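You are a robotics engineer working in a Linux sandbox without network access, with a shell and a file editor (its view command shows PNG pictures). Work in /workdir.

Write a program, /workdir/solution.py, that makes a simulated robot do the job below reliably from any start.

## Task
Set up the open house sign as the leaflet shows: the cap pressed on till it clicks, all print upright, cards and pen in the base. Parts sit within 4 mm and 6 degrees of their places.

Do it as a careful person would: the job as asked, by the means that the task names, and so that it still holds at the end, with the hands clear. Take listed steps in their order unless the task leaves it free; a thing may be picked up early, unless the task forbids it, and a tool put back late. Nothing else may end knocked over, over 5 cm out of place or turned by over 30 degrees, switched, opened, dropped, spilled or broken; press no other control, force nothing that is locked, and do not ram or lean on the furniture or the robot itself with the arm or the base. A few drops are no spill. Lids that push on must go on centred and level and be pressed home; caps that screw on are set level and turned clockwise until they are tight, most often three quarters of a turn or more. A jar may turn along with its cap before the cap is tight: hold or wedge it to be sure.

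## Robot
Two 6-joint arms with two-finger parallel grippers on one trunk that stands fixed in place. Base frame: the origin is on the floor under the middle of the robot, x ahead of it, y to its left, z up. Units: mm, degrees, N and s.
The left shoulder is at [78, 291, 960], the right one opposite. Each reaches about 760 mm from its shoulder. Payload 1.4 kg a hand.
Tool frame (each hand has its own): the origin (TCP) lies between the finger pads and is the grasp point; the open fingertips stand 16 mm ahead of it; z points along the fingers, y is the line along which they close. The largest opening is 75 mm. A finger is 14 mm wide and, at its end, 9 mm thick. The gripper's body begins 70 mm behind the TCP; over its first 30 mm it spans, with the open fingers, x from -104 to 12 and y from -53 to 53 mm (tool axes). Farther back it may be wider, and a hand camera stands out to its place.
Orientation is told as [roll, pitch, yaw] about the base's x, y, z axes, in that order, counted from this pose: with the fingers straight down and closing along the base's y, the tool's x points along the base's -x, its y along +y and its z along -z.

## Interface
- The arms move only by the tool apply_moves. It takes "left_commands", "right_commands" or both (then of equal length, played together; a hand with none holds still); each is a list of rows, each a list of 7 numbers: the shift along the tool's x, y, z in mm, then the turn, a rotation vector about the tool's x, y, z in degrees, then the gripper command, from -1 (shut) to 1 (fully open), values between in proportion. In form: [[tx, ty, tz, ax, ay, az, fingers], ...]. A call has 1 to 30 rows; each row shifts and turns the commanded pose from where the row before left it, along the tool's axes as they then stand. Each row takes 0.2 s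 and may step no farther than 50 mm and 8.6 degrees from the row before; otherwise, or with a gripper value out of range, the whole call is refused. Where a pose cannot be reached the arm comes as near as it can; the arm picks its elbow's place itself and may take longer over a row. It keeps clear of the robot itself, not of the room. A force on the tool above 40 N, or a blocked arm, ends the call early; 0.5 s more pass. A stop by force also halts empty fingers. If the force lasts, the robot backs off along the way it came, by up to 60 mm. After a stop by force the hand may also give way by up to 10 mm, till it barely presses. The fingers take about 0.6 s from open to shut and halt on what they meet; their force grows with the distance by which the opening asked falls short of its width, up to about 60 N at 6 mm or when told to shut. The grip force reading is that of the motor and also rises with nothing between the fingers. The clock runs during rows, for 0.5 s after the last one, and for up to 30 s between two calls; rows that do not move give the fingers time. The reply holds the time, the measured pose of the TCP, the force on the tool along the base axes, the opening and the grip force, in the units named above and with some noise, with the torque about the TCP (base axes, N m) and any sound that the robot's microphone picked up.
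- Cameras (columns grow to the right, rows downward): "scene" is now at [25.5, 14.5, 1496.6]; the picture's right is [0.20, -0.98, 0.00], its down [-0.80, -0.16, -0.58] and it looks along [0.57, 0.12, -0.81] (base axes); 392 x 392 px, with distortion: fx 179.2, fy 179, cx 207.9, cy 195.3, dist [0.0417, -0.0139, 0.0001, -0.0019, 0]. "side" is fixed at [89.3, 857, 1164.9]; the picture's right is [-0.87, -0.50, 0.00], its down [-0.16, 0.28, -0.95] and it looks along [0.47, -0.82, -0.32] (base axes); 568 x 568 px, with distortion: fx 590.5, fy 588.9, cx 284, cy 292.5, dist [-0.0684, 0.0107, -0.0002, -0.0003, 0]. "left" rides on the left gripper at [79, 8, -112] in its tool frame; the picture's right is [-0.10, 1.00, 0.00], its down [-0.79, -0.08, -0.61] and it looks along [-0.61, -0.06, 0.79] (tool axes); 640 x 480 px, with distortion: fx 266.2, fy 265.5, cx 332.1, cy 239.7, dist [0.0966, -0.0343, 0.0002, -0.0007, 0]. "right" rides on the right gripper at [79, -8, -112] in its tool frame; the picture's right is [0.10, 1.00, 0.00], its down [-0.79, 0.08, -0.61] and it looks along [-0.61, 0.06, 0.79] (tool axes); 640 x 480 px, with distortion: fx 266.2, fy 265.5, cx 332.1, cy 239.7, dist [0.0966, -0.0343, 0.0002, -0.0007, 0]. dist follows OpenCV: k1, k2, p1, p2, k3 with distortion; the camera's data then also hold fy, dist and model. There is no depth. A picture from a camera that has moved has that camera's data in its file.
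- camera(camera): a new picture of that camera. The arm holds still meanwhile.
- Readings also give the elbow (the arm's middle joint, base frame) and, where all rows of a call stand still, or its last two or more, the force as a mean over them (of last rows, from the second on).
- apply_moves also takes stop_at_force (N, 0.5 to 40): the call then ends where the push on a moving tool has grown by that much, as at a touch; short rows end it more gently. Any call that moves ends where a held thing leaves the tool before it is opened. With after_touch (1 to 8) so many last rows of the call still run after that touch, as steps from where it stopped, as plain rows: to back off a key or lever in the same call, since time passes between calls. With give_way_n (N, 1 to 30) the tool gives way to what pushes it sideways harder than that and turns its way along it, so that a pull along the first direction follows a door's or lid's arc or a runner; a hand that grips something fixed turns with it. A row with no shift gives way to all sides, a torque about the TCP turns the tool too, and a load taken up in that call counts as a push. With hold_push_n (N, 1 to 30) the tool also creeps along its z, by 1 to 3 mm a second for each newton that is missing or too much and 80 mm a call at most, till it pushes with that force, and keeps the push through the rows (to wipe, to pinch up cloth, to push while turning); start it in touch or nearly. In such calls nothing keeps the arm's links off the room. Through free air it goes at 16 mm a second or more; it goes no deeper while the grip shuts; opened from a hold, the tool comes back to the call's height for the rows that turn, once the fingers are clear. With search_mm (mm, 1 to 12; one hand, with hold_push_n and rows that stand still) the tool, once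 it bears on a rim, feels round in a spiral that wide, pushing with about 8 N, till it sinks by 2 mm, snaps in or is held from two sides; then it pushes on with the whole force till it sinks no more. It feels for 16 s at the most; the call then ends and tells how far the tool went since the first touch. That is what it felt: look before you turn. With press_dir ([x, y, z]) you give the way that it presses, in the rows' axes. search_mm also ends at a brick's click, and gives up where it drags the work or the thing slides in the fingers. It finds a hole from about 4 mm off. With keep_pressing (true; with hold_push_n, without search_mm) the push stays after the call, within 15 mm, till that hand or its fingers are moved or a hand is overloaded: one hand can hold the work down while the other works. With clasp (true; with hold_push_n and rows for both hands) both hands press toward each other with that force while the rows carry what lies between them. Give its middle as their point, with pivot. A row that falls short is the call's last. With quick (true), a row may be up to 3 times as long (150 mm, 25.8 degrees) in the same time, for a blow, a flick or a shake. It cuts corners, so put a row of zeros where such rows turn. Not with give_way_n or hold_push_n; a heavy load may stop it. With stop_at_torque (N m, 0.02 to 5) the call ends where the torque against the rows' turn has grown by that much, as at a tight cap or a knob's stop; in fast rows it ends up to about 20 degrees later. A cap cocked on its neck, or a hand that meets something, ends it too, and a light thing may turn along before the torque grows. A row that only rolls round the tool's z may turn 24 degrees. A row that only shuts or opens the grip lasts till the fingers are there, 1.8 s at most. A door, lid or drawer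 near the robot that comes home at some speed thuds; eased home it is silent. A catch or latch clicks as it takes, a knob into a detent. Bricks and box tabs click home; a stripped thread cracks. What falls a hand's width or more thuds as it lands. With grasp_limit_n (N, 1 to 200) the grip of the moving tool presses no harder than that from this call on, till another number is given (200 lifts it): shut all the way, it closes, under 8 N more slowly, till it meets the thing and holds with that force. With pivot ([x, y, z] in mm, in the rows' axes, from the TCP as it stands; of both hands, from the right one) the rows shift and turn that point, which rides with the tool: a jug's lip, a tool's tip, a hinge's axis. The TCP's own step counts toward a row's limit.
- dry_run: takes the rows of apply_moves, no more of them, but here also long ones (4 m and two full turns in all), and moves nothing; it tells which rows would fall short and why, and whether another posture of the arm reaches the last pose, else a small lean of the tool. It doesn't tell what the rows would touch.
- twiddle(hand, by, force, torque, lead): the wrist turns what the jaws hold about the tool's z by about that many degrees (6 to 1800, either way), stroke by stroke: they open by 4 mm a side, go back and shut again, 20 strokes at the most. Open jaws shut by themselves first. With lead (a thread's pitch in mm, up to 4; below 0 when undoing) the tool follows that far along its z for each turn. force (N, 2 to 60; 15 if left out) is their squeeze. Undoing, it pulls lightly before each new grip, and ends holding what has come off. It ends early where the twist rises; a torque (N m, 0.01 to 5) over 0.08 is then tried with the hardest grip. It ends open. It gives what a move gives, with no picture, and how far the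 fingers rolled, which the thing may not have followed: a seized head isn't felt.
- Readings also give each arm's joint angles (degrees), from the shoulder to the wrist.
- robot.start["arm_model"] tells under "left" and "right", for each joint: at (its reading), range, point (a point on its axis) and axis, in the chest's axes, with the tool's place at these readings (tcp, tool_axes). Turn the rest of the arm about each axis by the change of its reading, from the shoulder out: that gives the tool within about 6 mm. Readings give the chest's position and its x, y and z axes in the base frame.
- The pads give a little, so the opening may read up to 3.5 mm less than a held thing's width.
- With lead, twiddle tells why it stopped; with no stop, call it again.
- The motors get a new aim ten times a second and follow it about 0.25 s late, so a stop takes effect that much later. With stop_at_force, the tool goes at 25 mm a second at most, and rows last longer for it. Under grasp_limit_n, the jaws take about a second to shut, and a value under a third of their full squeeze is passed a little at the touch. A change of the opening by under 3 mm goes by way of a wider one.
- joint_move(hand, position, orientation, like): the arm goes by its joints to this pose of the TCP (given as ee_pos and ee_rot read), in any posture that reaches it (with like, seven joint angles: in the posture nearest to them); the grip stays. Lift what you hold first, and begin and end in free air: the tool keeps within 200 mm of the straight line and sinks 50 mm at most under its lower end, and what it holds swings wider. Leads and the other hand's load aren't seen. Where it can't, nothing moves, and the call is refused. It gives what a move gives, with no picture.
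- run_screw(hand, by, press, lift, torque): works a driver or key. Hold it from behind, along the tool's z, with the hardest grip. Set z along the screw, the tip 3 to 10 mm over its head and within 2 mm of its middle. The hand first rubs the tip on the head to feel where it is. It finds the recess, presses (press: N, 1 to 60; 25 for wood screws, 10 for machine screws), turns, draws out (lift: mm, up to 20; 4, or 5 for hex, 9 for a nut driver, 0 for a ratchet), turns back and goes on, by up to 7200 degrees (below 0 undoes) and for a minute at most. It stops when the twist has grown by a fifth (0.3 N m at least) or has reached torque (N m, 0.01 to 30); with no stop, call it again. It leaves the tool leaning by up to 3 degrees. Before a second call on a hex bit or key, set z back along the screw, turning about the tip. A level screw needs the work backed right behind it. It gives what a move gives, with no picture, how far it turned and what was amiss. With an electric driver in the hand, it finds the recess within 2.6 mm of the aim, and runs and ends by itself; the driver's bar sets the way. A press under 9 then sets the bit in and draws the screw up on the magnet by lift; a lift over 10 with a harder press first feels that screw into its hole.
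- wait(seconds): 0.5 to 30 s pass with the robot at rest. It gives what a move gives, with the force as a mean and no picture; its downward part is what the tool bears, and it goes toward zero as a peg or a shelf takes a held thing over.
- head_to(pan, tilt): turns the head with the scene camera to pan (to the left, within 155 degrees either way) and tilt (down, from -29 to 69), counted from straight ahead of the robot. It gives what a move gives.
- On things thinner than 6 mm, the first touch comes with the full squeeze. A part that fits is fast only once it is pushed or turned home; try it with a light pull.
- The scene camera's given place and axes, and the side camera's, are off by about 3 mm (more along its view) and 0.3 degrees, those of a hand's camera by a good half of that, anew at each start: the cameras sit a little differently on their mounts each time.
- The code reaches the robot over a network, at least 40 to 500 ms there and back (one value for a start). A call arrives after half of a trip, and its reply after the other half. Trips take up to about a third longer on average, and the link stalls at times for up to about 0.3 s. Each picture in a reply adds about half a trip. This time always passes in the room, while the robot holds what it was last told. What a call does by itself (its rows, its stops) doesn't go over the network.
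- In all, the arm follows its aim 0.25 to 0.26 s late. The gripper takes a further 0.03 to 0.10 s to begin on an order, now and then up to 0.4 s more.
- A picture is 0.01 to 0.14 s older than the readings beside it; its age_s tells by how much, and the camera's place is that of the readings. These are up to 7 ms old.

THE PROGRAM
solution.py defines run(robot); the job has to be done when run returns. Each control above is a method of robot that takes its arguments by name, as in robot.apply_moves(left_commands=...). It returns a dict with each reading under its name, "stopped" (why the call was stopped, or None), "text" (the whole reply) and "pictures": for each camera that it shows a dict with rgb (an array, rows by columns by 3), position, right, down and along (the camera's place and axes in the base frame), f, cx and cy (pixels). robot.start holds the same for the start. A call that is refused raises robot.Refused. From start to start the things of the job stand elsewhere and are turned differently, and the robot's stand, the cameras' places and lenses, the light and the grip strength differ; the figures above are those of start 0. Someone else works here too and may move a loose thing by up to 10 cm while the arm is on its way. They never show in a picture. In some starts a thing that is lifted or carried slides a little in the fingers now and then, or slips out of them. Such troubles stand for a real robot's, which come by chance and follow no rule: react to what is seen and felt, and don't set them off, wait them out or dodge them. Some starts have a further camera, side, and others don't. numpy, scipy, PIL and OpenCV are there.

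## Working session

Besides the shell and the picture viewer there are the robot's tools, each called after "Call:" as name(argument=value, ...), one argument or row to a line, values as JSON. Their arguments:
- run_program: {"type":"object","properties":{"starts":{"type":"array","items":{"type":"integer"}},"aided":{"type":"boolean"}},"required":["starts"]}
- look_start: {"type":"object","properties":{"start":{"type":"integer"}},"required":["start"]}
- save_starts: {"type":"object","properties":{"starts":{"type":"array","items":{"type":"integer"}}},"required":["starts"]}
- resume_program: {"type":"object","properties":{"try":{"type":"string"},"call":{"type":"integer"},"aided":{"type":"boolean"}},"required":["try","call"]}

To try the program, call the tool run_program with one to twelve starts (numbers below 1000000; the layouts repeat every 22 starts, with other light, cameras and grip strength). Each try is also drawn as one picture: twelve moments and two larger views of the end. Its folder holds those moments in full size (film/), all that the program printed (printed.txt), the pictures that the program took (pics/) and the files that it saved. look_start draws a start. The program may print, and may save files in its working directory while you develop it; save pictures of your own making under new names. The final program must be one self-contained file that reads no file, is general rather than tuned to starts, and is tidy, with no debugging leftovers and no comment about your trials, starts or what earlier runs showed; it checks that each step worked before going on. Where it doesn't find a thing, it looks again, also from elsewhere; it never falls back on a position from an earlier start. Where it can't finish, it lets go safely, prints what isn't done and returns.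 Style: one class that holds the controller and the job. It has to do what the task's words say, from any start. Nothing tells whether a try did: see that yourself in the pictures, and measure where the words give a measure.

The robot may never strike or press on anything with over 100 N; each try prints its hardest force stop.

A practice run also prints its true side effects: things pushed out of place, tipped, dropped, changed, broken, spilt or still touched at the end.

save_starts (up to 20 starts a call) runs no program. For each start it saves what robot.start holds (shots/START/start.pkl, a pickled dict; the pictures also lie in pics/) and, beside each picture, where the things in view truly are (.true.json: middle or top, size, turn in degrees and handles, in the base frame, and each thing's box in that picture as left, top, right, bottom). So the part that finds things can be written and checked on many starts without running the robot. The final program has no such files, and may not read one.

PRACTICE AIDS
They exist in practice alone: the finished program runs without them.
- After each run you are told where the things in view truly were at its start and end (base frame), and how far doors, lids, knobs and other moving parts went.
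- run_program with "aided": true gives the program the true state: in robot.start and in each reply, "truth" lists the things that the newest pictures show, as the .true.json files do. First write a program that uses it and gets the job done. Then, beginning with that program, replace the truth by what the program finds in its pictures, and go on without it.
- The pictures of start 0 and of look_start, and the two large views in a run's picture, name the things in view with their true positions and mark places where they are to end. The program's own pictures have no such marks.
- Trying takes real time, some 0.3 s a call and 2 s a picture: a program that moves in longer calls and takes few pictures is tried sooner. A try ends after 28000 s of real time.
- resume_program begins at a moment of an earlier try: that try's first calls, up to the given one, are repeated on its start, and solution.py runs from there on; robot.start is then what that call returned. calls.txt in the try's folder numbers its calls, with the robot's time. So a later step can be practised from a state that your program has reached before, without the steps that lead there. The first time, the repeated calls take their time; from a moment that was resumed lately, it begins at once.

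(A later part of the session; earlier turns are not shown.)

```bash
cd /workdir; sed -n 274,338p src/e_class.py; cat src/h_run.py
```

```text
                known = hidden(lens[:3, 3], floor, solids)
                picture[key] = cv2.resize(np.uint8(known).reshape(grid.shape[:2]), (columns, rows)) > 0
            if 'maps' not in picture:
                bare = (abs(floor[:, 0] - 440) < 150) & (abs(floor[:, 1] - 130) < 330) & ~known
                bare &= picture['rgb'][2::4, 2::4].max(2).ravel() < 250
                colours = self.table_colours.setdefault(picture['camera'], [])
                colours += list(picture['colour'][2::4, 2::4].reshape(-1, 3)[bare][::5])
                picture['maps'] = colour_maps(picture, np.median(colours or picture['colour'].reshape(-1, 3), 0))

    @staticmethod
    def stand_under(name, pose, rest):
        """The stand that a part in this rest sits in, if any, with its pose."""
        return {STANDS[name][0]: pose @ STANDS[name][1]} if name in STANDS and rest is AS_LAID_OUT[name] else {}

    def search(self, name, pictures, rests):
        """The best match in the prepared pictures for a thing that lies in one of the rests, and its best rival."""
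        model = SHAPES[name]
        candidates = [c for rest in rests for c in likely_poses(
            pictures, model, rest, FACING.get(name, 180) if rest is AS_LAID_OUT[name] else 180, self.rng)]
        candidates = sorted(candidates, key=lambda c: -c.score)[:6]
        for c in candidates:
            fits, stand = [], self.stand_under(name, c.pose, c.rest)
            for picture in sorted(pictures, key=lambda p: -colour_score([p], model, c.pose[None])[0])[:4]:
                root = adjoint(inverse(c.pose) @ shift(carry(c.pose, model.centre))) * spread((4, 4, 2), (1, 1, 3))
                solids = np.vstack([picture['solids']] + [placed(SHAPES[key].solids, at) for key, at in stand.items()])
                fit = align(picture, picture['lens'], model, c.pose, root @ root.T, solids, self.rng)
                fits += [fit] if fit else []
            counts = np.array([min(fit.count, 80) for fit in fits])
            merits = counts * np.array([fit.quality for fit in fits]) ** 2
            c.quality = max([fit.quality for fit in fits if fit.count > 40], default=0)
            if fits:
                c.pose = fits[merits.argmax()].pose
                c.score = max(c.score, colour_score(pictures, model, c.pose[None])[0])
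            c.score *= merits.sum() / (counts.sum() + 12)
        self.note_find(name, candidates)
        candidates.sort(key=lambda c: -c.score)
        limits = np.linalg.norm(np.ptp(model.corners, axis=0)) / 2, 90 if name in ('post', 'pen') else 180
        elsewhere = [c for c in candidates if np.greater(apart(c.pose, candidates[0].pose, model.centre), limits).any()]
        return candidates[0], (elsewhere + [Record(score=0, pose=candidates[0].pose)])[0]

    def calibrate(self, camera, pictures):
        """Ties the camera to the base, at the pose that the pictures agree on. Returns whether it did."""
        fresh = [picture for picture in pictures if 'base' not in picture]
        self.prepare(fresh, 'base')
        for picture in fresh:
            picture['base'] = self.search('base', [picture], [UPRIGHT])[0]
        pictures = sorted(pictures, key=lambda picture: -picture['base'].score)
        poses = np.reshape([picture['base'].pose for picture in pictures], (-1, 4, 4))
        mm, degrees = apart(poses[:, None], poses)
        scores = np.array([picture['base'].score for picture in pictures])
        agreeing = max((mm < 70) & (degrees < 15), key=scores.dot, default=[])
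        own = [picture for picture in itertools.compress(pictures, agreeing) if picture['camera'] == camera]
        self.note_track(camera, [p['base'].score for p in own])
        if not own or scores @ agreeing < FOUND:
            return False
        if 'base' not in self.pose:
            self.put('base', level('base', own[0]['base'].pose, shift(TABLE * Z)), spread((40, 40, .2), (.05, .05, 5)))
        for picture in self.replay(own[:1]):
            seen = inverse(self.pose['base']) @ self.lens(picture) @ inverse(picture['lens']) @ picture['base'].pose
            information = np.diag(spread(4, 2) ** -2)
            self.correct(self.seen_rates(picture, 'base'), information, information @ twist_of(seen))
        merits = [self.track(picture, 'base') for picture in self.replay(own)]
        self.note_track('b', merits)
        return max(merits) > GOOD_FIT

    # ------------------------------------------------------------ finding things

    def survey(self):
        """Pictures of the whole table from above, by each free hand in turn."""
        pictures = []
        for hand, spots in (('left', ((360, 180), (560, 180), (560, 450), (360, 480))),
                            ('right', ((360, -170), (560, -130), (540, 110), (370, 110)))):
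            if not self.load_of(hand):
                self.park(OTHER[hand])
                for x, y in spots:
                    if self.overlook(hand, np.array([x, y, TABLE]), -X * (x - 120) / 2):
                        pictures.append(self.look(hand))
        return pictures

    def look_over(self, point, hands):
        """A picture of the table round a point, from a new side, by the first of the hands that gets there."""
        for hand in hands:
            if not self.load_of(hand):
                if np.linalg.norm(self.tool(OTHER[hand])[:2, 3] - point[:2]) < 280:
                    self.park(OTHER[hand])
                slant = unit(SHOULDER[hand] * (1, 1, 0) - point * (1, 1, 0)) * 150
                if self.overlook(hand, np.r_[point[:2], TABLE], carry(turn(Z, self.rng.uniform(-60, 60)), slant)):
                    return [self.look(hand)]
        return []

    def find(self, name, pictures, rests):
        """Searches for a thing, and adds pictures from elsewhere till one match stands out."""
        for attempt in range(7):
            if pictures:
                self.prepare(pictures, *self.with_borne(name), *STANDS.get(name, ())[:1])
                match, rival = self.search(name, pictures, rests)
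                if match.score > max(FOUND * (1.4 - .2 * min(attempt, 3)), (1.5 - .08 * attempt) * rival.score):
                    return self.accept(name, match, pictures)
            if not pictures or attempt == 3:
                pictures += self.survey()
            else:
                point = carry((match, rival)[attempt % 4 == 1].pose, SHAPES[name].centre)
                pictures += self.look_over(point, HANDS[::1 if (point[1] > 0) == (attempt % 4 != 2) else -1])
        raise Setback('the %s is not to be found' % name)

    def find_everything(self):
        """Ties the cameras together by the base, then finds the other things."""
        self.pose.clear()
        self.start_filter()
        self.read(self.robot.head_to(pan=12, tilt=52))
        pictures = self.survey()
        for hand in HANDS:
            for _ in range(4):
                if self.calibrate(hand, pictures):
                    break
                pictures += self.look_over(self.pose['base'][:3, 3] if self.pose else np.array([480., 140, 0]), [hand])
            else:
                raise Setback('the base is not to be found')
        for hand in HANDS:
            self.park(hand)
        pictures.append(self.look('scene'))
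        for name in list(AS_LAID_OUT)[1:]:
            self.find(name, pictures, RESTS.get(name, [AS_LAID_OUT[name]])[:1])
        self.prepare(pictures)
        self.mark_area()
        self.keep_out = SURROUNDINGS
        self.clutter = [(low, high) for low, high in clutter_boxes(pictures) if ((low + high)[:2] / 2 > self.area[0]).all()]

    def forget(self, name):
        """Gives up what is known of a thing and of those that it bears."""
        for each in self.with_borne(name):
            self.pose.pop(each, None)
            self.held_by.pop(each, None)
        self.sign = [each for each in self.sign if each in self.pose or each == 'base']

    def find_again(self, name, pictures):
        """Searches for a part that is gone; the sign goes along with its base."""
        if name != 'base':
            self.forget(name)
        self.find(name, pictures, RESTS[name])

    def shows(self, name):
        """Goes to look at a part from near by. Returns whether it is where it is thought to be."""
        point = carry(self.where(name), SHAPES[name].centre)
        for hand in sorted(HANDS, key=lambda hand: np.linalg.norm(self.tool(hand)[:3, 3] - point)) * 2:
            self.may_have_moved(name, .5)
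            if not self.load_of(hand):
                self.watch(hand, name, 'base' if name != 'base' else 'leaflet', point, None)
            if self.sees(hand, name):
                return True
        return False

    def take_stock(self):
        """After a setback: sees what the hands still hold, and finds whatever is no longer where it was."""
        for name, hand in list(self.held_by.items()):
            if not self.grips_it(hand, name, self.grasp):
                self.forget(name)
        for hand in HANDS:
            if not self.load_of(hand):
                self.withdraw(hand)
        mishaps = self.mishaps[self.at_hand]
        for name in list(self.held_by):
            if mishaps % 3 == 0 or not self.shows(name):
                self.set_aside(name)
        if mishaps % 2 and all(name in self.pose for name in GRASPS) and self.shows('base') and self.shows(self.at_hand):
            return
        pictures = self.survey()
        for name in GRASPS:
            best = max([picture['quality'].get(name, 0) for picture in pictures] + [0])
            suspect = name == self.at_hand and name not in self.sign and name not in self.held_by and best < CLEAR_FIT
            if name not in self.pose or suspect or best <= GOOD_FIT and (best or name == self.at_hand) and not self.shows(name):
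                self.find_again(name, pictures)

    # ------------------------------------------------------------ the job

    def withdraw(self, hand):
        """Opens the hand a little and draws it back, if it is close to something."""
        self.grip(hand, min(self.width[hand] + 12, OPEN))
        tools = np.array([self.tool(hand), self.tool(hand) @ shift(-35 * Z), shift(35 * Z) @ self.tool(hand)])
        q, room = self.joints_for(hand, tools)
        gaps = np.where(room > 0, self.clearance(hand, q), -np.inf)
        if gaps[0] < 15 and gaps.argmax():
            self.slide(hand, tools[gaps.argmax()], 5)

    def set_aside(self, name):
        """Lays a held part on a free spot of the table, in one of its rests or else as it is held; the pen would roll there."""
        as_held = lying(name, shift(-self.where(name)[:3, 3]) @ self.where(name))
        choices = [self.free_places(name, rests, 300) for rests in (RESTS[name][name in STANDS:], [as_held])]
        if name == 'pen':
            choices.insert(0, self.pose['pen rest'] @ inverse(STANDS['pen'][1]) @ JOINS['pen'].turns)
        for places in choices:
            cost = self.placing(name, places)[self.held_by[name]][:, self.grasp]
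            if np.isfinite(cost).any():
                return self.lay(name, places[cost.argmin()])

    def work(self):
        """Does what is still to do."""
        if self.area is None:
            self.find_everything()
        if self.sign == ['base'] and self.held_by.keys() <= {'base'}:
            self.at_hand = 'base'
            self.place_base()
        for name in JOINS:
            if name not in self.sign:
                self.at_hand = name
                self.bring(name)
        for name in JOINS:
            self.at_hand = name
            self.check(name)
        self.at_hand = None

    def run(self):
        self.take_over()
        for attempt in range(16):
            try:
                if attempt and self.area is not None:
                    self.take_stock()
                self.work()
                break
            except (Setback, self.robot.Refused) as setback:
                print('Setback with the %s: %s.' % (self.at_hand, setback))
                self.note_setback(setback)
                self.mishaps[self.at_hand] += 1
        self.finish()

    def note_setback(self, setback):
        pass

    def finish(self):
        """Lets go of everything, takes the hands aside and tells what is not done."""
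        for name in list(self.held_by):
            with contextlib.suppress(Setback, self.robot.Refused):
                self.set_aside(name)
            if name in self.held_by:
                self.forget(name)
        for hand in HANDS:
            with contextlib.suppress(Setback, self.robot.Refused):
                self.withdraw(hand)
                self.park(hand)
        missing = [name for name in JOINS if name not in self.sign or name == self.at_hand]
        print('Not in place: %s.' % ', '.join(missing) if missing else 'The sign is set up.')


def run(robot):
    SignSetter(robot).run()
```

```bash
cd /workdir; cat src/d_job.py; cat dev/dbg.py; cat tools/full.sh tools/s.sh
```

```text
# ---------------------------------------------------------------- how the parts lie, are held and are joined

def lying(name, attitude, height=0.):
    """The pose over the table's origin of a part that rests in this attitude."""
    return shift(Z * (height - carry(attitude, SHAPES[name].corners)[:, 2].min())) @ attitude


def level(name, pose, rest):
    """The rest, turned and shifted over the table to come nearest to the pose."""
    r = (pose @ inverse(rest))[:3, :3]
    flat = turn(Z, np.degrees(np.arctan2(r[1, 0] - r[0, 1], r[0, 0] + r[1, 1]))) @ rest
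    return shift((carry(pose, SHAPES[name].centre) - carry(flat, SHAPES[name].centre)) * (1, 1, 0)) @ flat


UPRIGHT = np.eye(4)
ON_BACK = turn(X, -90)
AS_LAID_OUT = {'base': UPRIGHT, 'panel': shift(6 * Z), 'leaflet': turn(X, -30), 'post': lying('post', ON_BACK),
               'arm': UPRIGHT, 'cards': lying('cards', ON_BACK), 'strip': shift(6 * Z), 'pen': shift(16 * Z) @ ON_BACK,
               'cap': UPRIGHT}
FACING = {'leaflet': 30, 'panel': 90, 'strip': 90}     # as laid out, they face the robot within so many degrees
FALLEN = {'arm': [turn(Y, 2.7) @ ON_BACK, turn(X, 135), turn(X, 180)], 'cap': [turn(X, -84.4), turn(X, -125.9)],
          'panel': [turn(X, -89.1)], 'strip': [ON_BACK], 'cards': [UPRIGHT, turn(Y, 90)], 'pen': [ON_BACK]}
RESTS = {name: [pose] + [lying(name, attitude) for attitude in FALLEN.get(name, [])] for name, pose in AS_LAID_OUT.items()}
SET_DOWN = ('post', 'arm', 'cap')     # these may be set down for a new grasp
DARK_MARKS = {'cards': [(-2, 15.5), (0, 15.5), (2, 15.5)], 'strip': [(-7, -4), (-7, 0), (-7, 4)]}   # logo, gap between words
STANDS = {'panel': ('holder', shift((0, -28, -6))), 'strip': ('holder', shift((0, 28, -6))),
          'pen': ('pen rest', shift((0, 16, 67)) @ inverse(ON_BACK))}


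def pinches(across, width, spots, towards, tilts, past, room=12., cost=0., leans=(0,)):
    """Grasps that close along across; the fingers point towards, tilted, and end past each spot."""
    rows = []
    for spot, tilt, flip, lean in itertools.product(np.array(spots, float), tilts, (1, -1), leans):
        z = carry(turn(across, tilt), towards)
        grip = frame(spot + z * (past - FINGERTIP), z, np.cross(across * flip, z))
        leaning = shift(spot) @ turn(X, lean) @ shift(-spot) @ grip
        rows.append((grip, leaning, width, min(width + 2 * room, OPEN), cost + lean / 4))
    return rows


def grasp_table(name, *groups):
    grip, reach, width, opening, cost = map(np.array, zip(*itertools.chain(*groups)))
    centres, radii = placed_balls(grip, opening)
    free = (box_distance(centres, SHAPES[name].boxes) - radii).min(1) > -.5
    return Record(grip=grip[free], reach=reach[free], width=width[free], opening=opening[free], cost=cost[free])


def placed_balls(tools, width):
    """Centres and radii of the hand's balls for poses of the tool and openings."""
    shut = hand_balls(0)
    sideways = np.multiply.outer(width, (hand_balls(1) - shut)[:, 1])
    return carry(tools, shut[:, :3]) + sideways[..., None] * tools[..., None, :3, 1], shut[:, 3]


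ALL_ROUND = range(0, 360, 15)
GRASPS = {
    'base': grasp_table('base', pinches(Y, 16.2, [(-5, -46.9, 38)], -Z, range(-45, 46, 15), 10, room=4)),
    'post': grasp_table('post', *[pinches(across, 26, [(0, 0, z)], np.cross(across, Z), tilts, 9, cost=abs(z - 115) / 90)
                                  for across in (X, Y) for z in (85, 115, 145)
                                  for tilts in [[t + back for t in range(-40, 41, 10) for back in (0, 180)]]]),
    'arm': grasp_table('arm', pinches(Y, 32, [(0, 0, 20)], -Z, range(-70, 71, 10), 13),
                       pinches(Y, 14, [(100, 0, 13)], -Z, range(-60, 61, 15), 9, cost=1.),
                       pinches(Z, 23.7, [(115, 0, 12)], Y, range(-45, 46, 15), 5, cost=3.),
                       pinches(Y, 14, [(115, 0, 11)], Z, range(-45, 46, 15), 5, cost=3.)),
    'cap': grasp_table('cap', *[pinches(across, 36, [(0, 0, 19)], -Z, range(-60, 61, 10), 13) for across in (X, Y)],
                       pinches(X, 36, [(0, 0, 19)], Y, range(-15, 31, 15), 9, cost=3.)),
    'panel': grasp_table('panel', pinches(X, 22, RINGS, Y, range(-50, 1, 10), 5, room=9),
                         pinches(X, 22, RINGS, Y, (-30, -15, 0), 2, room=9, cost=3.)),
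    'strip': grasp_table('strip', *[pinches(Y, 4, [(x, 0, 34)], -Z, range(-75, 76, 15), 9, room=8, cost=abs(x) / 150,
                                            leans=(0, 4, 8, 12)) for x in (-45, 0, 45)],
                         pinches(Z, 42, [(x, 0, 21) for x in (-40, 40)], Y, (-20, 0, 20), 0, cost=3.)),
    'cards': grasp_table('cards', pinches(Z, 51, [(x, 0, 25.5) for x in (-28, 28)], Y, range(-30, 31, 15), 4.5),
                         pinches(Y, 16, [(x, 0, 39) for x in (-25, 0, 25)], -Z, range(-60, 61, 15), 9, room=8)),
    'pen': grasp_table('pen', pinches(X, 11.5, [(0, 0, z) for z in (65, 85)], Y, range(-40, 41, 10), 7),
                       pinches(X, 11.5, [(0, 0, 75)], Y, range(-30, 31, 15), 3, cost=3.),
                       *[pinches(carry(turn(Z, roll), X), 11.5, [(0, 0, z)], carry(turn(Z, roll), Y), range(-60, 61, 30), 7, cost=1.)
                         for roll in (90., 180., 270.) for z in (50, 110)]),
}


def join(on, seat, depth, tolerance, mouth=0 * Z, turns=(0,), out=Z, short=0., drop=0., lean=0.,
         enough=2.5, push=8., play=.6, jam=0.):
    """How a part joins another: its mouth comes in against out; it is let go short of its seat, over it and leaning.

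    It is in when it lacks less than enough, may be pushed with so many N, and has so many degrees of play.
    Each mm that it is held beside its mouth costs jam.
    """
    out = unit(out)
    return Record(on=on, seat=shift(seat), let_go=shift(seat + short * out + drop * Z) @ turn(X, lean), depth=depth - short,
                  tolerance=tolerance, mouth=mouth, turns=turn(Z, np.array(turns, float)), out=out,
                  enough=enough, push=push, play=play, jam=jam)


JOINS = {
    'post': join('base', SOCKET - 33 * Z, 33, spread((1.3, 1.3, 3), 2), turns=range(0, 360, 90), enough=5),
    'arm': join('post', 200 * Z, 55, spread((1.1, 1.1, 3), 2), jam=.1),
    'cap': join('post', 239 * Z, 16, spread((1.1, 1.1, 3), 2), turns=range(0, 360, 90), enough=1, push=20, play=.05),
    'panel': join('arm', np.array([115, -9.7, 9.8]) - RINGS.mean(0), 22.4, spread((1.4, 3, 1.4), (6, 1.3, 2)), RINGS.mean(0),
                  out=PEGS[0, 1] - PEGS[0, 0], short=6, drop=2.9, enough=5, push=0, play=(3, .3, .5)),
    'strip': join('arm', np.array([115, 0, 24.]), 22, spread((1.1, .9, 3), (3, 1.5, .8)), enough=9, push=4),
    'cards': join('base', SLOT - 14.5 * Z, 14.5, spread((1, 1, 3), (3, 2, 1.1)), short=8.5, lean=10, push=4),
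    'pen': join('base', PEN_HOLE - 33 * Z, 33, spread((2, 2, 3), (2, 2, 45)), turns=range(0, 360, 20), short=6, enough=6, push=4),
}


def lineage(name):
    """The part and all that bear it."""
    return [name] + (lineage(JOINS[name].on) if name in JOINS else [])


WEIGHT = {'base': 6., 'post': .8, 'arm': .5, 'cap': .15, 'panel': .6, 'strip': .2, 'cards': .5, 'pen': .2}
SURROUNDINGS = np.array([[(-300, -380, 0), (130, 380, 950)], [(0, 220, 0), (162, 380, 930)], [(0, -380, 0), (162, -220, 930)],
                         [(880, -2000, 0), (2000, 2000, 2000)]], float)     # the robot's body, its arms' feet and the wall
UNSEEN = np.array([[(200, -2000, 0), (900, 2000, 890)], [(640, -2000, 0), (900, 2000, 1020)]], float)
EASY_JOB = 54     # a cost of the whole job below which the base stays where it is
BLAME = 16        # what a grasp costs more for each time that it came to nothing
PARKED = np.array([-45, 0, 90, 70, 90, 0.])


import sys,pickle,time,os
sys.path.insert(0,'/workdir/dev')
from core import *
import core
np.set_printoptions(precision=1,suppress=True,linewidth=200)
NAMES={'sign base':('base',[0,0,19]),'sign post':('post',[0,0,127.5]),'sign arm':('arm',[82.5,-6,23]),'post cap':('cap',[0,0,18]),'sign panel':('panel',[0,0,69]),'open house strip':('strip',[0,0,21]),'business card pack':('cards',[0,0,25.5]),'pen':('pen',[0,0,67])}
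def yaw(M): return np.degrees(np.arctan2(M[1,0],M[0,0]))
def overlay(s,p,lens=None,sc=1):
    im=cv2.resize(p['rgb'][...,::-1],None,fx=sc,fy=sc,interpolation=cv2.INTER_CUBIC).copy()
    lens=s.lens(p) if lens is None else lens
    for n,M in s.things().items():
        if not len(SHAPES[n].edges): continue
        e=edge_samples(p,lens,SHAPES[n],M,s.blinds(n))
        if not len(e.pixels): continue
        o,c=edge_offsets(p,e,1.5)
        for u,g in zip(e.pixels,(c>0)&(abs(o)<.7)):
            x,y=np.rint((u+.5)*sc-.5).astype(int); im[y,x]=(0,255,0) if g else (255,0,255)
            if sc>1: im[y:y+2,x:x+2]=im[y,x]
    return im[::-1,::-1] if p['camera']!='scene' else im
class Link:
    def __init__(s,r,log): s.r=r;s.n=0;s.log=log;s.start=r.start;s.Refused=getattr(r,'Refused',Exception);s.truth={};s.t=0;s.take(r.start)
    def take(s,x):
        for t in x.get('truth') or []:
            if t['name'] in NAMES: s.truth[NAMES[t['name']][0]]=dict(t,n=s.n)
        s.t=x.get('time_s',s.t)
    def __getattr__(s,k):
        f=getattr(s.r,k)
        def g(**kw):
            s.n+=1;x=f(**kw);s.take(x)
            odd=[l for l in x['text'].split('\n') if 'allow a turn' not in l and not l.split(':')[0].startswith(('left_','right_','time_s','chest','head pan','truth','stops so far')) and l.strip()] if k!='camera' else []
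            if odd or x.get('stopped'): s.log('REPLY',k,x.get('stopped'),[l[:200] for l in odd[:3]],x.get('heard'))
            return x
        return g
class Debug(SignSetter):
    def __init__(s,robot):
        s.file=open('log.txt','w');s.t0=time.time();s.cpu=time.process_time();os.makedirs('ov',exist_ok=True);s.robot=None
        super().__init__(Link(robot,s.log))
    def log(s,*a):
        print('[%d]'%(s.robot.n if s.robot else 0),*a,file=s.file,flush=True)
    def snapshot(s): return {k:v for k,v in s.__dict__.items() if k not in('robot','file','t0','cpu','before','cameras')}|{'cameras':{c:{k:(v if k!='rgb' else np.broadcast_to(np.uint8(0),v.shape)[...,:0]) for k,v in p.items() if k not in('light','colour','distance','maps','known','burnt','solids')} for c,p in s.cameras.items()}}
    def save(s,tag): pickle.dump(s.snapshot(),open('state_%s_%d.pkl'%(tag,s.robot.n),'wb'));s.log('SAVED',tag)
    def load(s,path): s.__dict__.update(pickle.load(open(path,'rb')));s.robot.n=int(path[:-4].split('_')[-1])
    def retrail(s): s.trail={hand: np.array([[0, -.2, -.2, 0, 0, 0]] * 2) for hand in HANDS}
    def versus(s,n):
        t=s.robot.truth.get(n)
        if not t or n not in s.pose or t['n']<s.robot.n: return ''
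        c=[v[1] for v in NAMES.values() if v[0]==n][0];M=s.where(n)
        return str(carry(M,c)-t['centre'])
    def true_rel(s,n):
        T=s.robot.truth
        if n not in T or 'base' not in T: return ''
        B=true_pose(T['base'])[1];c=[v[1] for v in NAMES.values() if v[0]==n][0];M=np.eye(4);k=n
        while k!='base': M=JOINS[k].seat@M;k=JOINS[k].on
        return 'TRUE %s yaw %d tilt %s'%(carry(inverse(B),T[n]['centre'])-carry(M,c),T[n]['yaw']-T['base']['yaw'],T[n]['tilt'])
    def snap(s,camera):
        s.before=pickle.dumps(s.snapshot_light());p=super().snap(camera)
        pickle.dump((s.before,{k:v for k,v in p.items() if k not in('light','colour','distance','rgb','burnt')}),open('ov/%03d.pkl'%s.robot.n,'wb'))
        cv2.imwrite('ov/%03d_raw.png'%s.robot.n,p['rgb'][...,::-1]);return p
    def snapshot_light(s): return {k:v for k,v in s.snapshot().items() if k not in('before','reply')}
    def look(s,camera,*last):
        p=super().look(camera,*last)
        s.log('look',camera,' '.join('%s %.2f%s'%(n,q,s.versus(n)) for n,q in p['quality'].items() if n in last),'~',' '.join('%s %.2f'%(n[:3],q) for n,q in p['quality'].items() if q and n not in last))
        if len(last)==2 and last[1] in s.held_by:
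            j=JOINS[last[1]];a,c=s.offset(last[1],j.let_go);s.log('   offset %.1f'%a,c,np.degrees(twist_of(inverse(s.where(j.on)@j.let_go)@s.where(last[1]))[3:]),'doubt %.2f'%s.vagueness(last[1],s.doubt(last[1],j.on,carry(s.where(last[1]),j.mouth))))
        return p
    def note_find(s,name,c):
        s.log('find',name,' '.join('%.2f(%d,%d,%d)'%(x.score,*carry(x.pose,SHAPES[name].centre)[:2],yaw(x.pose)) for x in sorted(c,key=lambda x:-x.score)[:8]))
    def settle(s,hand,goal,point,tol,away):
        n=s.robot.n;super().settle(hand,goal,point,tol,away)
        if s.robot.n>n: s.log('settle',hand,s.robot.n-n,'miss',s.miss(hand,goal,point,tol)[0])
    def note_push(s,name,force):
        h=s.held_by[name];j=JOINS[name];a,c=s.offset(name,j.let_go)
        s.log('push',name,'F',force,'along %.1f'%a,c,np.degrees(twist_of(inverse(s.where(j.on)@j.let_go)@s.where(name))[3:]),'lag',s.lag(h))
    def take(s,name,hand,grasp):
        s.log('TAKE',name,hand,grasp);super().take(name,hand,grasp)
        s.log('in hand',twist_of(inverse(GRASPS[name].grip[grasp])@inverse(s.pose[name]))/spread(1,1),'width',s.width[hand],'lag',s.lag(hand));s.save('took_'+name)
    def lay(s,name,pose):
        s.log('LAY',name,pose[:3,3],round(yaw(pose)));super().lay(name,pose)
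    def insert(s,name):
        s.log('INSERT',name);super().insert(name);j=JOINS[name]
        s.log('inserted',name,s.true_rel(name),twist_of(inverse(s.where(j.on)@j.seat)@s.where(name))/spread(1,1))
    def watch(s,hand,name,other,point,others):
        super().watch(hand,name,other,point,others);s.log('watch',hand,'from',(s.tool(hand)@s.cameras[hand]['mount'])[:3,3]-point,'doubt %.2f'%s.vagueness(name,s.doubt(name,other,point)))
    def grip(s,hand,opening):
        super().grip(hand,opening);s.log('grip',hand,opening,'->',s.width[hand],s.reply[hand+'_grasp_force'])
    def route(s,hand,goal,over=False):
        t=time.time();w=super().route(hand,goal,over)
        if w is None or time.time()-t>2: s.log('route',hand,over,w and len(w),'%.1fs'%(time.time()-t))
        return w
    def note_setback(s,e):
        import traceback
        s.log('SETBACK',s.at_hand,e,[f.name for f in traceback.extract_tb(e.__traceback__)][1:]);s.save('setback')
    def note_track(s,n,Q): s.log('tracked',n,' '.join('%.2f'%q for q in Q))
    def find_everything(s):
        super().find_everything();s.log('FOUND',*[n[:3]+s.versus_any(n) for n in GRASPS],np.array(s.clutter).round().tolist());s.save('found')
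    def versus_any(s,n):
        t=s.robot.truth.get(n)
        return str((carry(s.where(n),[v[1] for v in NAMES.values() if v[0]==n][0])-t['centre']).round()) if t else ''
    def better_places(s):
        P=super().better_places();s.log('PLACE',s.where('base')[:2,3],round(yaw(s.where('base'))),'%.0f'%s.outlook(s.where('base')),*[x for p in P for x in ('->',p[:2,3],round(yaw(p)),'%.0f'%s.outlook(p))]);return P
    def place_base(s):
        super().place_base();s.log('DONE base');s.save('done_base')
    def bring(s,name):
        super().bring(name);s.log('DONE',name,'real %.0f sim %.0f'%(time.time()-s.t0,s.robot.t));s.save('done_'+name)
    def check(s,name):
        super().check(name);j=JOINS[name];s.log('CHECK',name,s.true_rel(name),twist_of(inverse(s.where(j.on)@j.seat)@s.where(name))/spread(1,1))
    def end(s): s.log('END real %.0f cpu %.0f sim %.0f'%(time.time()-s.t0,time.process_time()-s.cpu,s.robot.t))
def true_pose(t):
    n,c=NAMES[t['name']];M=turn(Z,float(t['yaw']))@AS_LAID_OUT[n]
    return n,shift(np.r_[(t['centre']-carry(M,c))[:2],TABLE])@M
def place_by_truth(s,truth):
    for t in truth:
        if t['name'] in NAMES:
            n,M=true_pose(t)
            s.put(n,M,spread((8,8,.8),(1.5,1.5,2)) if n in STANDS else spread((8,8,.2),(.05,.05,2)))
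            if n in STANDS: s.pose[STANDS[n][0]]=M@STANDS[n][1]
def go_on(s):
    keep=s.take_over;left=[1]
    def skip():
        if left[0]: left[0]-=1
        else: keep()
    s.take_over=skip;s.run()
Debug.go_on=go_on
_snap=Debug.snapshot
Debug.snapshot=lambda s:{k:v for k,v in _snap(s).items() if k!='take_over'}
class Dropper(Debug):
    """lets each listed part fall once, at a random point of its first carry"""
    DROPS=['post','arm','cap','panel','strip','cards','pen']
    def glide(s,hand,goal):
        name=s.load_of(hand);done=s.__dict__.setdefault('dropped',[])
        if name in s.DROPS and name not in done:
            done.append(name);r=np.random.default_rng(s.robot.n)
            super().glide(hand,s.q[hand]+(goal-s.q[hand])*r.uniform(.1,.7))
            s.log('DROP',name,carry(s.where(name),SHAPES[name].centre))
            s.grip(hand,min(s.width[hand]+25,OPEN));s.grip(hand,0);s.take_over()
            raise Setback('the held thing left the tool')
        super().glide(hand,goal)
#!/bin/sh
# self-contained logging build; $1 = class to run
cd /workdir; sh tools/build.sh
{ echo "import os; os.environ['OMP_NUM_THREADS']='1'"; cat dev/core.py; grep -v "^sys.path.insert\|^from core import\|^import core" dev/dbg.py; cat <<EOF
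def run(robot):
    import traceback
    s=${1:-Debug}(robot)
    try: s.run()
    except Exception: s.log(traceback.format_exc())
    finally: s.end()
EOF
} > solution.py
#!/bin/sh
# short summary of runs
for r in "$@"; do echo "== $r"; grep -a "FOUND\|PLACE\|TAKE\|LAY\|SETBACK\|inserted\|CHECK\|REPLY\|END\|Error\|File \|DONE\|DROP" /workdir/runs/$r/log.txt | grep -v "heard: snap" | cut -c1-210 | tail -${N:-60}; done
```

```bash
cd /workdir; grep -n "GOOD_FIT =\|CLEAR_FIT =\|FOUND =\|GOOD_FIT,\|CLEAR_FIT," src/*.py | head; grep -a -B14 -A2 "do not get round" runs/030_start249/log.txt | cut -c1-200 | head -60; grep -a -B8 -A2 "sign leans" runs/030_start244/log.txt | cut -c1-200
```

```text
src/c_vision.py:3:GOOD_FIT = .58     # the share of a thing's edges that must show in a picture
src/c_vision.py:4:CLEAR_FIT = .78    # the share that leaves no room for another pose
src/c_vision.py:8:FOUND = .2         # the score, by edges and colours, from which a match counts
[448] look right cards 0.79[-2.6 -0.8 -1.1] ~ bas 0.61 pen 0.82
[460] settle right 12 miss [-1.4 -0.7  1.4 -0.1 -0.7 -0.1]
[462] grip right 0 -> 50.0 59.9
[464] look right cards 0.93[-2.9 -1.1 -0.7] ~ bas 0.61
[464] in hand [ 3.5 -0.6 -2.4 -0.9  3.2 -1.1] width 50.0 lag [ 0.2 -2.9 -0.3  0.5  0.6 -0.5]
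[464] SAVED took_cards
[466] look right cards 0.80[-1.8 -0.1  0.3] ~ bas 0.94 pos 0.85 arm 0.73 cap 0.76 pan 0.71
[466] TAKE cards left 40
[469] look left cards 0.96[-2.4 -1.4  0.7] ~ 
[470] look right cards 0.80[-2.1 -1.   0.8] ~ bas 0.86 pos 0.85 arm 0.68 cap 0.80 pan 0.85 str 1.00
[472] look left cards 0.98[-2.7 -1.   0.6] ~ 
[473] look right cards 0.76[-2.6 -1.1  0.6] ~ bas 0.94 pos 0.86 arm 0.74 cap 0.82 pan 0.85
[475] look left cards 0.90[-3.  -0.8  0.7] ~ 
[480] settle left 5 miss [ 0.3 -0.6  0.4  0.9 -0.4 -0.2]
[481] SETBACK cards the fingers do not get round it ['work', 'bring', 'bring', 'take', 'take']
[481] SAVED setback
[482] grip left 43.9 -> 43.4 0.0
[483] look right cards 0.82[-3.  -2.   1.1] ~ bas 0.85 pos 0.88 arm 0.81 pan 0.88
[485] watch left from [-168.8  263.    84.5] doubt 2.50
[486] look left base 0.91[-2.4 -1.5 -0.4] ~ pos 0.97 arm 0.94 pan 0.92
[487] look right cards 0.90[-2.8 -2.3  1.4] ~ bas 0.85 pos 0.85 arm 0.68 pan 0.94
[489] look right cards 0.77[-2.9  0.1 -0.4] ~ bas 0.94 pos 0.79 arm 0.71 cap 0.81 pan 0.67
[489] TAKE cards left 40
[492] look left cards 1.00[-3.2 -2.   1.1] ~ 
[493] look right cards 0.75[-2.8 -1.3  0.2] ~ bas 0.94 pos 0.84 arm 0.69 cap 0.76 pan 0.88
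[495] look left cards 0.96[-2.7 -1.2  0.9] ~ 
[496] look right cards 0.71[-2.6 -1.2  0.9] ~ bas 0.94 pos 0.92 arm 0.65 cap 0.84 pan 1.00
[498] look left cards 0.94[-3.4 -1.1  0.7] ~ 
[505] settle left 7 miss [ 0.8 -0.   0.5  0.9 -0.3  0. ]
[506] SETBACK cards the fingers do not get round it ['work', 'bring', 'bring', 'take', 'take']
[506] SAVED setback
[507] grip left 44.5 -> 44.0 0.0
[509] look right cards 0.88[-3.3 -1.2  1.1] ~ bas 0.94 pos 0.86 arm 0.74 cap 0.83 pan 0.89
[512] look left  ~ bas 0.82 pos 0.96 arm 0.94 cap 0.73 pan 0.69
[514] look left  ~ bas 0.84 arm 0.89 pan 0.67 str 0.72 pen 0.73
[517] look left  ~ bas 0.93 arm 0.91 pan 0.97 str 0.59
[519] look left  ~ bas 0.96 pos 0.95 arm 0.69 cap 0.80
[520] look right cards 0.83[-3.2 -0.4  0.5] ~ bas 1.00 pos 0.79 arm 0.76 cap 0.85 pan 0.85
[522] look right cards 0.86[-3.1  0.2  0.4] ~ bas 0.94 pos 0.73 arm 0.70 cap 0.66 pan 0.88
[522] TAKE cards left 40
[525] look left cards 0.93[-2.7 -1.5 -0.2] ~ 
[526] look right cards 0.75[-2.9 -0.9  0.8] ~ bas 0.94 pos 0.83 arm 0.71 cap 0.77 pan 0.88
[528] look left cards 0.97[-3.3 -1.1  0.4] ~ 
[529] look right cards 0.79[-3.2 -1.   0.4] ~ bas 0.96 pos 0.88 arm 0.73 cap 0.87 pan 0.95
[531] look left cards 0.98[-2.6 -1.   0.4] ~ 
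[535] settle left 4 miss [-0.6 -0.6  0.4  0.3 -0.1 -0.1]
[536] SETBACK cards the fingers do not get round it ['work', 'bring', 'bring', 'take', 'take']
[536] SAVED setback
[537] grip left 44.2 -> 44.2 0.0
[243] watch right from [  56.8 -166.9  140.9] doubt 3.46
[244] look right arm 0.82[3.  1.2 0.7] strip 0.80[3.2 0.8 0.4] ~ bas 0.97 pos 1.00 cap 0.70 pan 0.79
[244]    offset 39.6 [ 1.  -0.6  0. ] [ 0.1 -0.8 -0. ] doubt 0.49
[246] look left arm 0.86[-2.7 -6.5 -5.9] strip 0.70[2.5 0.9 1.6] ~ bas 1.00
[246]    offset 38.7 [1.  8.4 0. ] [-1.1 -3.5  0.2] doubt 9.15
[247] look right arm 0.40[-2.7 -6.2 -5.7] strip 0.93[2.8 1.9 0.2] ~ bas 0.93 pos 0.59 cap 0.77 pan 0.82
[247]    offset 37.1 [1.3 9.7 0. ] [ 0.6 -3.2  0.9] doubt 2.63
[247] tracked base 
[249] SETBACK strip the sign leans ['work', 'bring', 'bring', 'insert', 'insert', 'compare']
[249] SAVED setback
[250] grip right 75.0 -> 74.8 0.1
```

```bash
cd /workdir; cat src/c_vision.py | sed -n 1,150p; cat tools/st.py
```

```text
# ---------------------------------------------------------------- pictures

GOOD_FIT = .58     # the share of a thing's edges that must show in a picture
CLEAR_FIT = .78    # the share that leaves no room for another pose
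GRID = 8.          # mm between the spots of the table that are searched
SPOT_GRID = (85, 170)
SPOTS = np.argwhere(np.ones((*SPOT_GRID, 1))) * GRID + (180, -500, TABLE)
FOUND = .2         # the score, by edges and colours, from which a match counts


def project(picture, lens, points):
    """Pixels of points for a camera at the pose lens."""
    local = (points - lens[:3, 3]) @ lens[:3, :3]
    depth = np.maximum(local[..., 2], 1)
    x, y = local[..., 0] / depth, local[..., 1] / depth
    k1, k2, p1, p2 = picture['dist'][:4]
    r2 = np.minimum(x * x + y * y, 2.6)
    gain = 1 + r2 * (k1 + k2 * r2)
    return np.stack([picture['f'] * (x * gain + 2 * p1 * x * y + p2 * (r2 + 2 * x * x)) + picture['cx'],
                     picture['fy'] * (y * gain + 2 * p2 * x * y + p1 * (r2 + 2 * y * y)) + picture['cy']], -1)


def sight_lines(picture, lens, pixels):
    matrix = np.array([[picture['f'], 0, picture['cx']], [0, picture['fy'], picture['cy']], [0, 0, 1]])
    flat = cv2.undistortPoints(np.array(pixels, float).reshape(-1, 1, 2), matrix, np.array(picture['dist']))[:, 0]
    return unit(np.c_[flat, np.ones(len(flat))] @ lens[:3, :3].T)


def inside_picture(picture, pixels, border=4):
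    rows, columns = picture['rgb'].shape[:2]
    return (pixels > border).all(-1) & (pixels < (columns - 1 - border, rows - 1 - border)).all(-1)


def placed(solids, pose):
    normals = solids[..., :3] @ pose[:3, :3].T
    return np.concatenate([normals, (solids[..., 3] + normals @ pose[:3, 3])[..., None]], -1)


def hidden(eye, points, solids):
    """Whether one of the convex solids lies between the eye and each point."""
    blocked = np.zeros(len(points), bool)
    for planes in solids:
        slope = planes[:, :3] @ (points - eye).T
        at = (planes[:, 3] - .4 - planes[:, :3] @ eye)[:, None] / np.where(abs(slope) < 1e-9, 1e-9, slope)
        blocked |= np.where(slope < 0, at, 0).max(0).clip(0) < np.where(slope < 0, 1, at).min(0).clip(max=1)
    return blocked


def develop(picture):
    """Adds the burnt-out pixels, linear light, log colours and, for eight directions, the distance to the nearest edge."""
    rgb = picture['rgb'].astype(np.float32)
    picture['burnt'] = np.float32(rgb.min(2) > 248)
    picture['light'] = cv2.GaussianBlur((rgb / 255) ** 2.2, (0, 0), .6)
    soft = cv2.GaussianBlur(rgb, (0, 0), .7)
    red, green, blue = cv2.split(np.log(soft + 8))
    picture['colour'] = np.dstack([(red + green + blue) / 3, red - blue, red - 1.5 * green + .5 * blue])
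    red, green, blue = cv2.split(np.log(soft + 25))
    tones = np.dstack([(red + green + blue) / 3, red - blue, (red + blue) / 2 - green])
    gx, gy = cv2.Sobel(tones, -1, 1, 0) / 8, cv2.Sobel(tones, -1, 0, 1) / 8
    xx, yy, xy = (gx * gx).sum(2), (gy * gy).sum(2), (gx * gy).sum(2)
    angle = np.arctan2(2 * xy, xx - yy) / 2
    size = 1000 * np.sqrt((xx + yy + np.hypot(xx - yy, 2 * xy)) / 2)
    edges = cv2.Canny((size * np.cos(angle)).astype(np.int16), (size * np.sin(angle)).astype(np.int16),
                      22, 40, L2gradient=True) > 0
    picture['distance'] = np.stack([
        cv2.distanceTransform(np.uint8(~(edges & (abs(np.sin(angle - k * np.pi / 8)) < .36))), cv2.DIST_L2, 3)
        for k in range(8)])
    return picture


def edge_samples(picture, lens, model, pose, solids):
    """Points on the model's visible edges: pixel, normal, edge number and pixels per twist of the pose."""
    eye = carry(inverse(pose), lens[:3, 3])
    a, b, radii = model.edges[:, :3], model.edges[:, 3:6], model.edges[:, 12:14]
    side = unit(np.cross(b - a, a - eye))
    a, b = a + side * radii[:, :1], b + side * radii[:, 1:]
    counts = np.linalg.norm(np.cross(b - a, unit(a + b - 2 * eye)), axis=1) / np.linalg.norm((a + b) / 2 - eye, axis=1)
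    counts = np.clip(np.round(counts * picture['f'] / 4.5), 0, 24).astype(int)
    which = np.repeat(np.arange(len(a)), counts)
    share = (np.arange(len(which)) - (counts.cumsum() - counts)[which] + .7) / (counts[which] + .4)
    local, along = a[which] + (b - a)[which] * share[:, None], unit(b - a)[which]
    rows, view = model.edges[which], unit(eye - local)
    one, two = (rows[:, 6:9] * view).sum(1), (rows[:, 9:12] * view).sum(1)
    shown = np.where(rows[:, 14] > 0, one * two < 0, (np.maximum(one, two) > .08) | (rows[:, 12] != 0))
    seen_from = inverse(pose) @ lens
    pixels = project(picture, seen_from, local)
    shown &= inside_picture(picture, pixels) & ((local - eye) @ seen_from[:3, 2] > 30)
    shown[shown] = ~hidden(lens[:3, 3], carry(pose, local[shown]), np.vstack([solids, placed(model.solids, pose)]))
    local, along, pixels = local[shown], along[shown], pixels[shown]
    slope = np.stack([(project(picture, seen_from, local + .1 * axis) - pixels) / .1 for axis in (X, Y, Z)], -1)
    tangent = unit(np.einsum('nik,nk->ni', slope, along))
    return Record(pixels=pixels, normal=np.c_[-tangent[:, 1], tangent[:, 0]], which=which[shown],
                  slope=np.concatenate([slope, np.cross(local[:, None], slope)], -1))


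def trust(samples):
    """The weight of each sample's offset; the errors along one edge are partly the same."""
    return 1 / (.3 ** 2 + .17 ** 2 * np.bincount(samples.which, minlength=1)[samples.which])


def swarm(picture, samples, root, rng):
    """The twist, within the prior whose covariance is root root', that lays the samples on edges."""
    rows, columns = picture['rgb'].shape[:2]
    some = rng.permutation(len(samples.pixels))[:200]
    kind = np.round(np.arctan2(*samples.normal[some].T[::-1]) / (np.pi / 8)).astype(int) % 8
    weight = np.bincount(samples.which)[samples.which[some]] ** -.5
    slope = (samples.slope[some] @ root).reshape(-1, 6)
    stiffness = slope.T @ slope / len(slope)
    width = np.sqrt(np.trace(stiffness))
    tries = np.vstack([np.zeros(6), rng.normal(size=(3000 if width > 4 else 600, 6))])
    for blur in np.geomspace(max(width / 3, 1.8), 1.3, 6 if width > 4 else 3):
        at = np.rint(samples.pixels[some] + (tries @ slope.T).reshape(len(tries), -1, 2)).astype(int)
        gap = picture['distance'][kind, at[..., 1].clip(0, rows - 1), at[..., 0].clip(0, columns - 1)]
        score = 1 / (1 + (gap / blur) ** 2) @ weight / weight.sum() - .005 * (tries ** 2).sum(1)
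        best = tries[np.argsort(-score)[:25]]
        scatter = np.linalg.cholesky(np.linalg.inv(stiffness * (2 / blur) ** 2 + 4 * np.eye(6)))
        tries = np.vstack([best, best[rng.integers(0, 25, 800)] + rng.normal(size=(800, 6)) @ scatter.T])
    return root @ best[0]


def edge_offsets(picture, samples, reach):
    """For each sample, how far along its normal the picture has an edge, and how clear that is."""
    steps = np.arange(-reach - 1, reach + 1.01, .5)
    across = samples.pixels[:, None] + samples.normal[:, None] * steps[:, None]
    tangent = samples.normal[:, None, ::-1] * (1, -1)
    profile = np.mean([cv2.remap(picture['light'], np.float32(across + tangent * s), None, cv2.INTER_CUBIC,
                                 borderMode=cv2.BORDER_REPLICATE) for s in (-1.4, 0, 1.4)], 0)
    change = profile[:, 2:] - profile[:, :-2]
    change = np.linalg.norm(change - .4 * change.mean(2, keepdims=True), axis=2)
    change /= 2.2 * (profile.mean((1, 2))[:, None] + .006)
    before, here, after, steps = change[:, :-2], change[:, 1:-1], change[:, 2:], steps[2:-2]
    merit = ((here >= before) & (here > after) & (here > .015)) * here / (here + .05) * np.exp(-1.2 * (steps / reach) ** 2)
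    best = np.arange(len(merit)), merit.argmax(1)
    before, here, after = before[best], here[best], after[best]
    return (steps[best[1]] + .25 * (before - after) / np.minimum(before - 2 * here + after, -1e-9),
            (merit[best] > 0) * here / (here + .03))


def align(picture, lens, model, start, prior, solids, rng):
    """Fits the model's edges near the pose start; None if too little of it is in view."""
    pose, root, firmness = start, np.linalg.cholesky(prior), block_diag(np.linalg.inv(prior), .4 ** -2)
    for share in (1, .3):
        samples = edge_samples(picture, lens, model, pose, solids)
        if len(samples.pixels) < 14:
            return None
        if share * np.sqrt(((samples.slope @ root) ** 2).sum(2).mean()) > 1:
            pose = pose @ motion(swarm(picture, samples, root * share, rng))
    glare = 0.     # how far burnt-out white spreads, beyond the usual half pixel, is fitted with the pose
    for reach in (3, 2, 1.5, 1.5):
        samples = edge_samples(picture, lens, model, pose, solids)
import os; os.environ['OMP_NUM_THREADS']='1'
import sys,glob;sys.path.insert(0,'/workdir/dev')
from dbg import *
START=pickle.load(open('/workdir/shots/0/start.pkl','rb'))
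def at(run,n):
    """state before picture n, with the picture"""
    s=SignSetter(Record(start=START));cams=s.cameras
    b,p=pickle.load(open('/workdir/runs/%s/ov/%03d.pkl'%(run,n),'rb'));s.__dict__.update(pickle.loads(b))
    p['rgb']=cv2.imread('/workdir/runs/%s/ov/%03d_raw.png'%(run,n))[...,::-1].copy();return s,develop(p)
def state(run,n):
    s=SignSetter(Record(start=START));s.__dict__.update(pickle.load(open(glob.glob('/workdir/runs/%s/state_*_%d.pkl'%(run,n))[0],'rb')));return s
```

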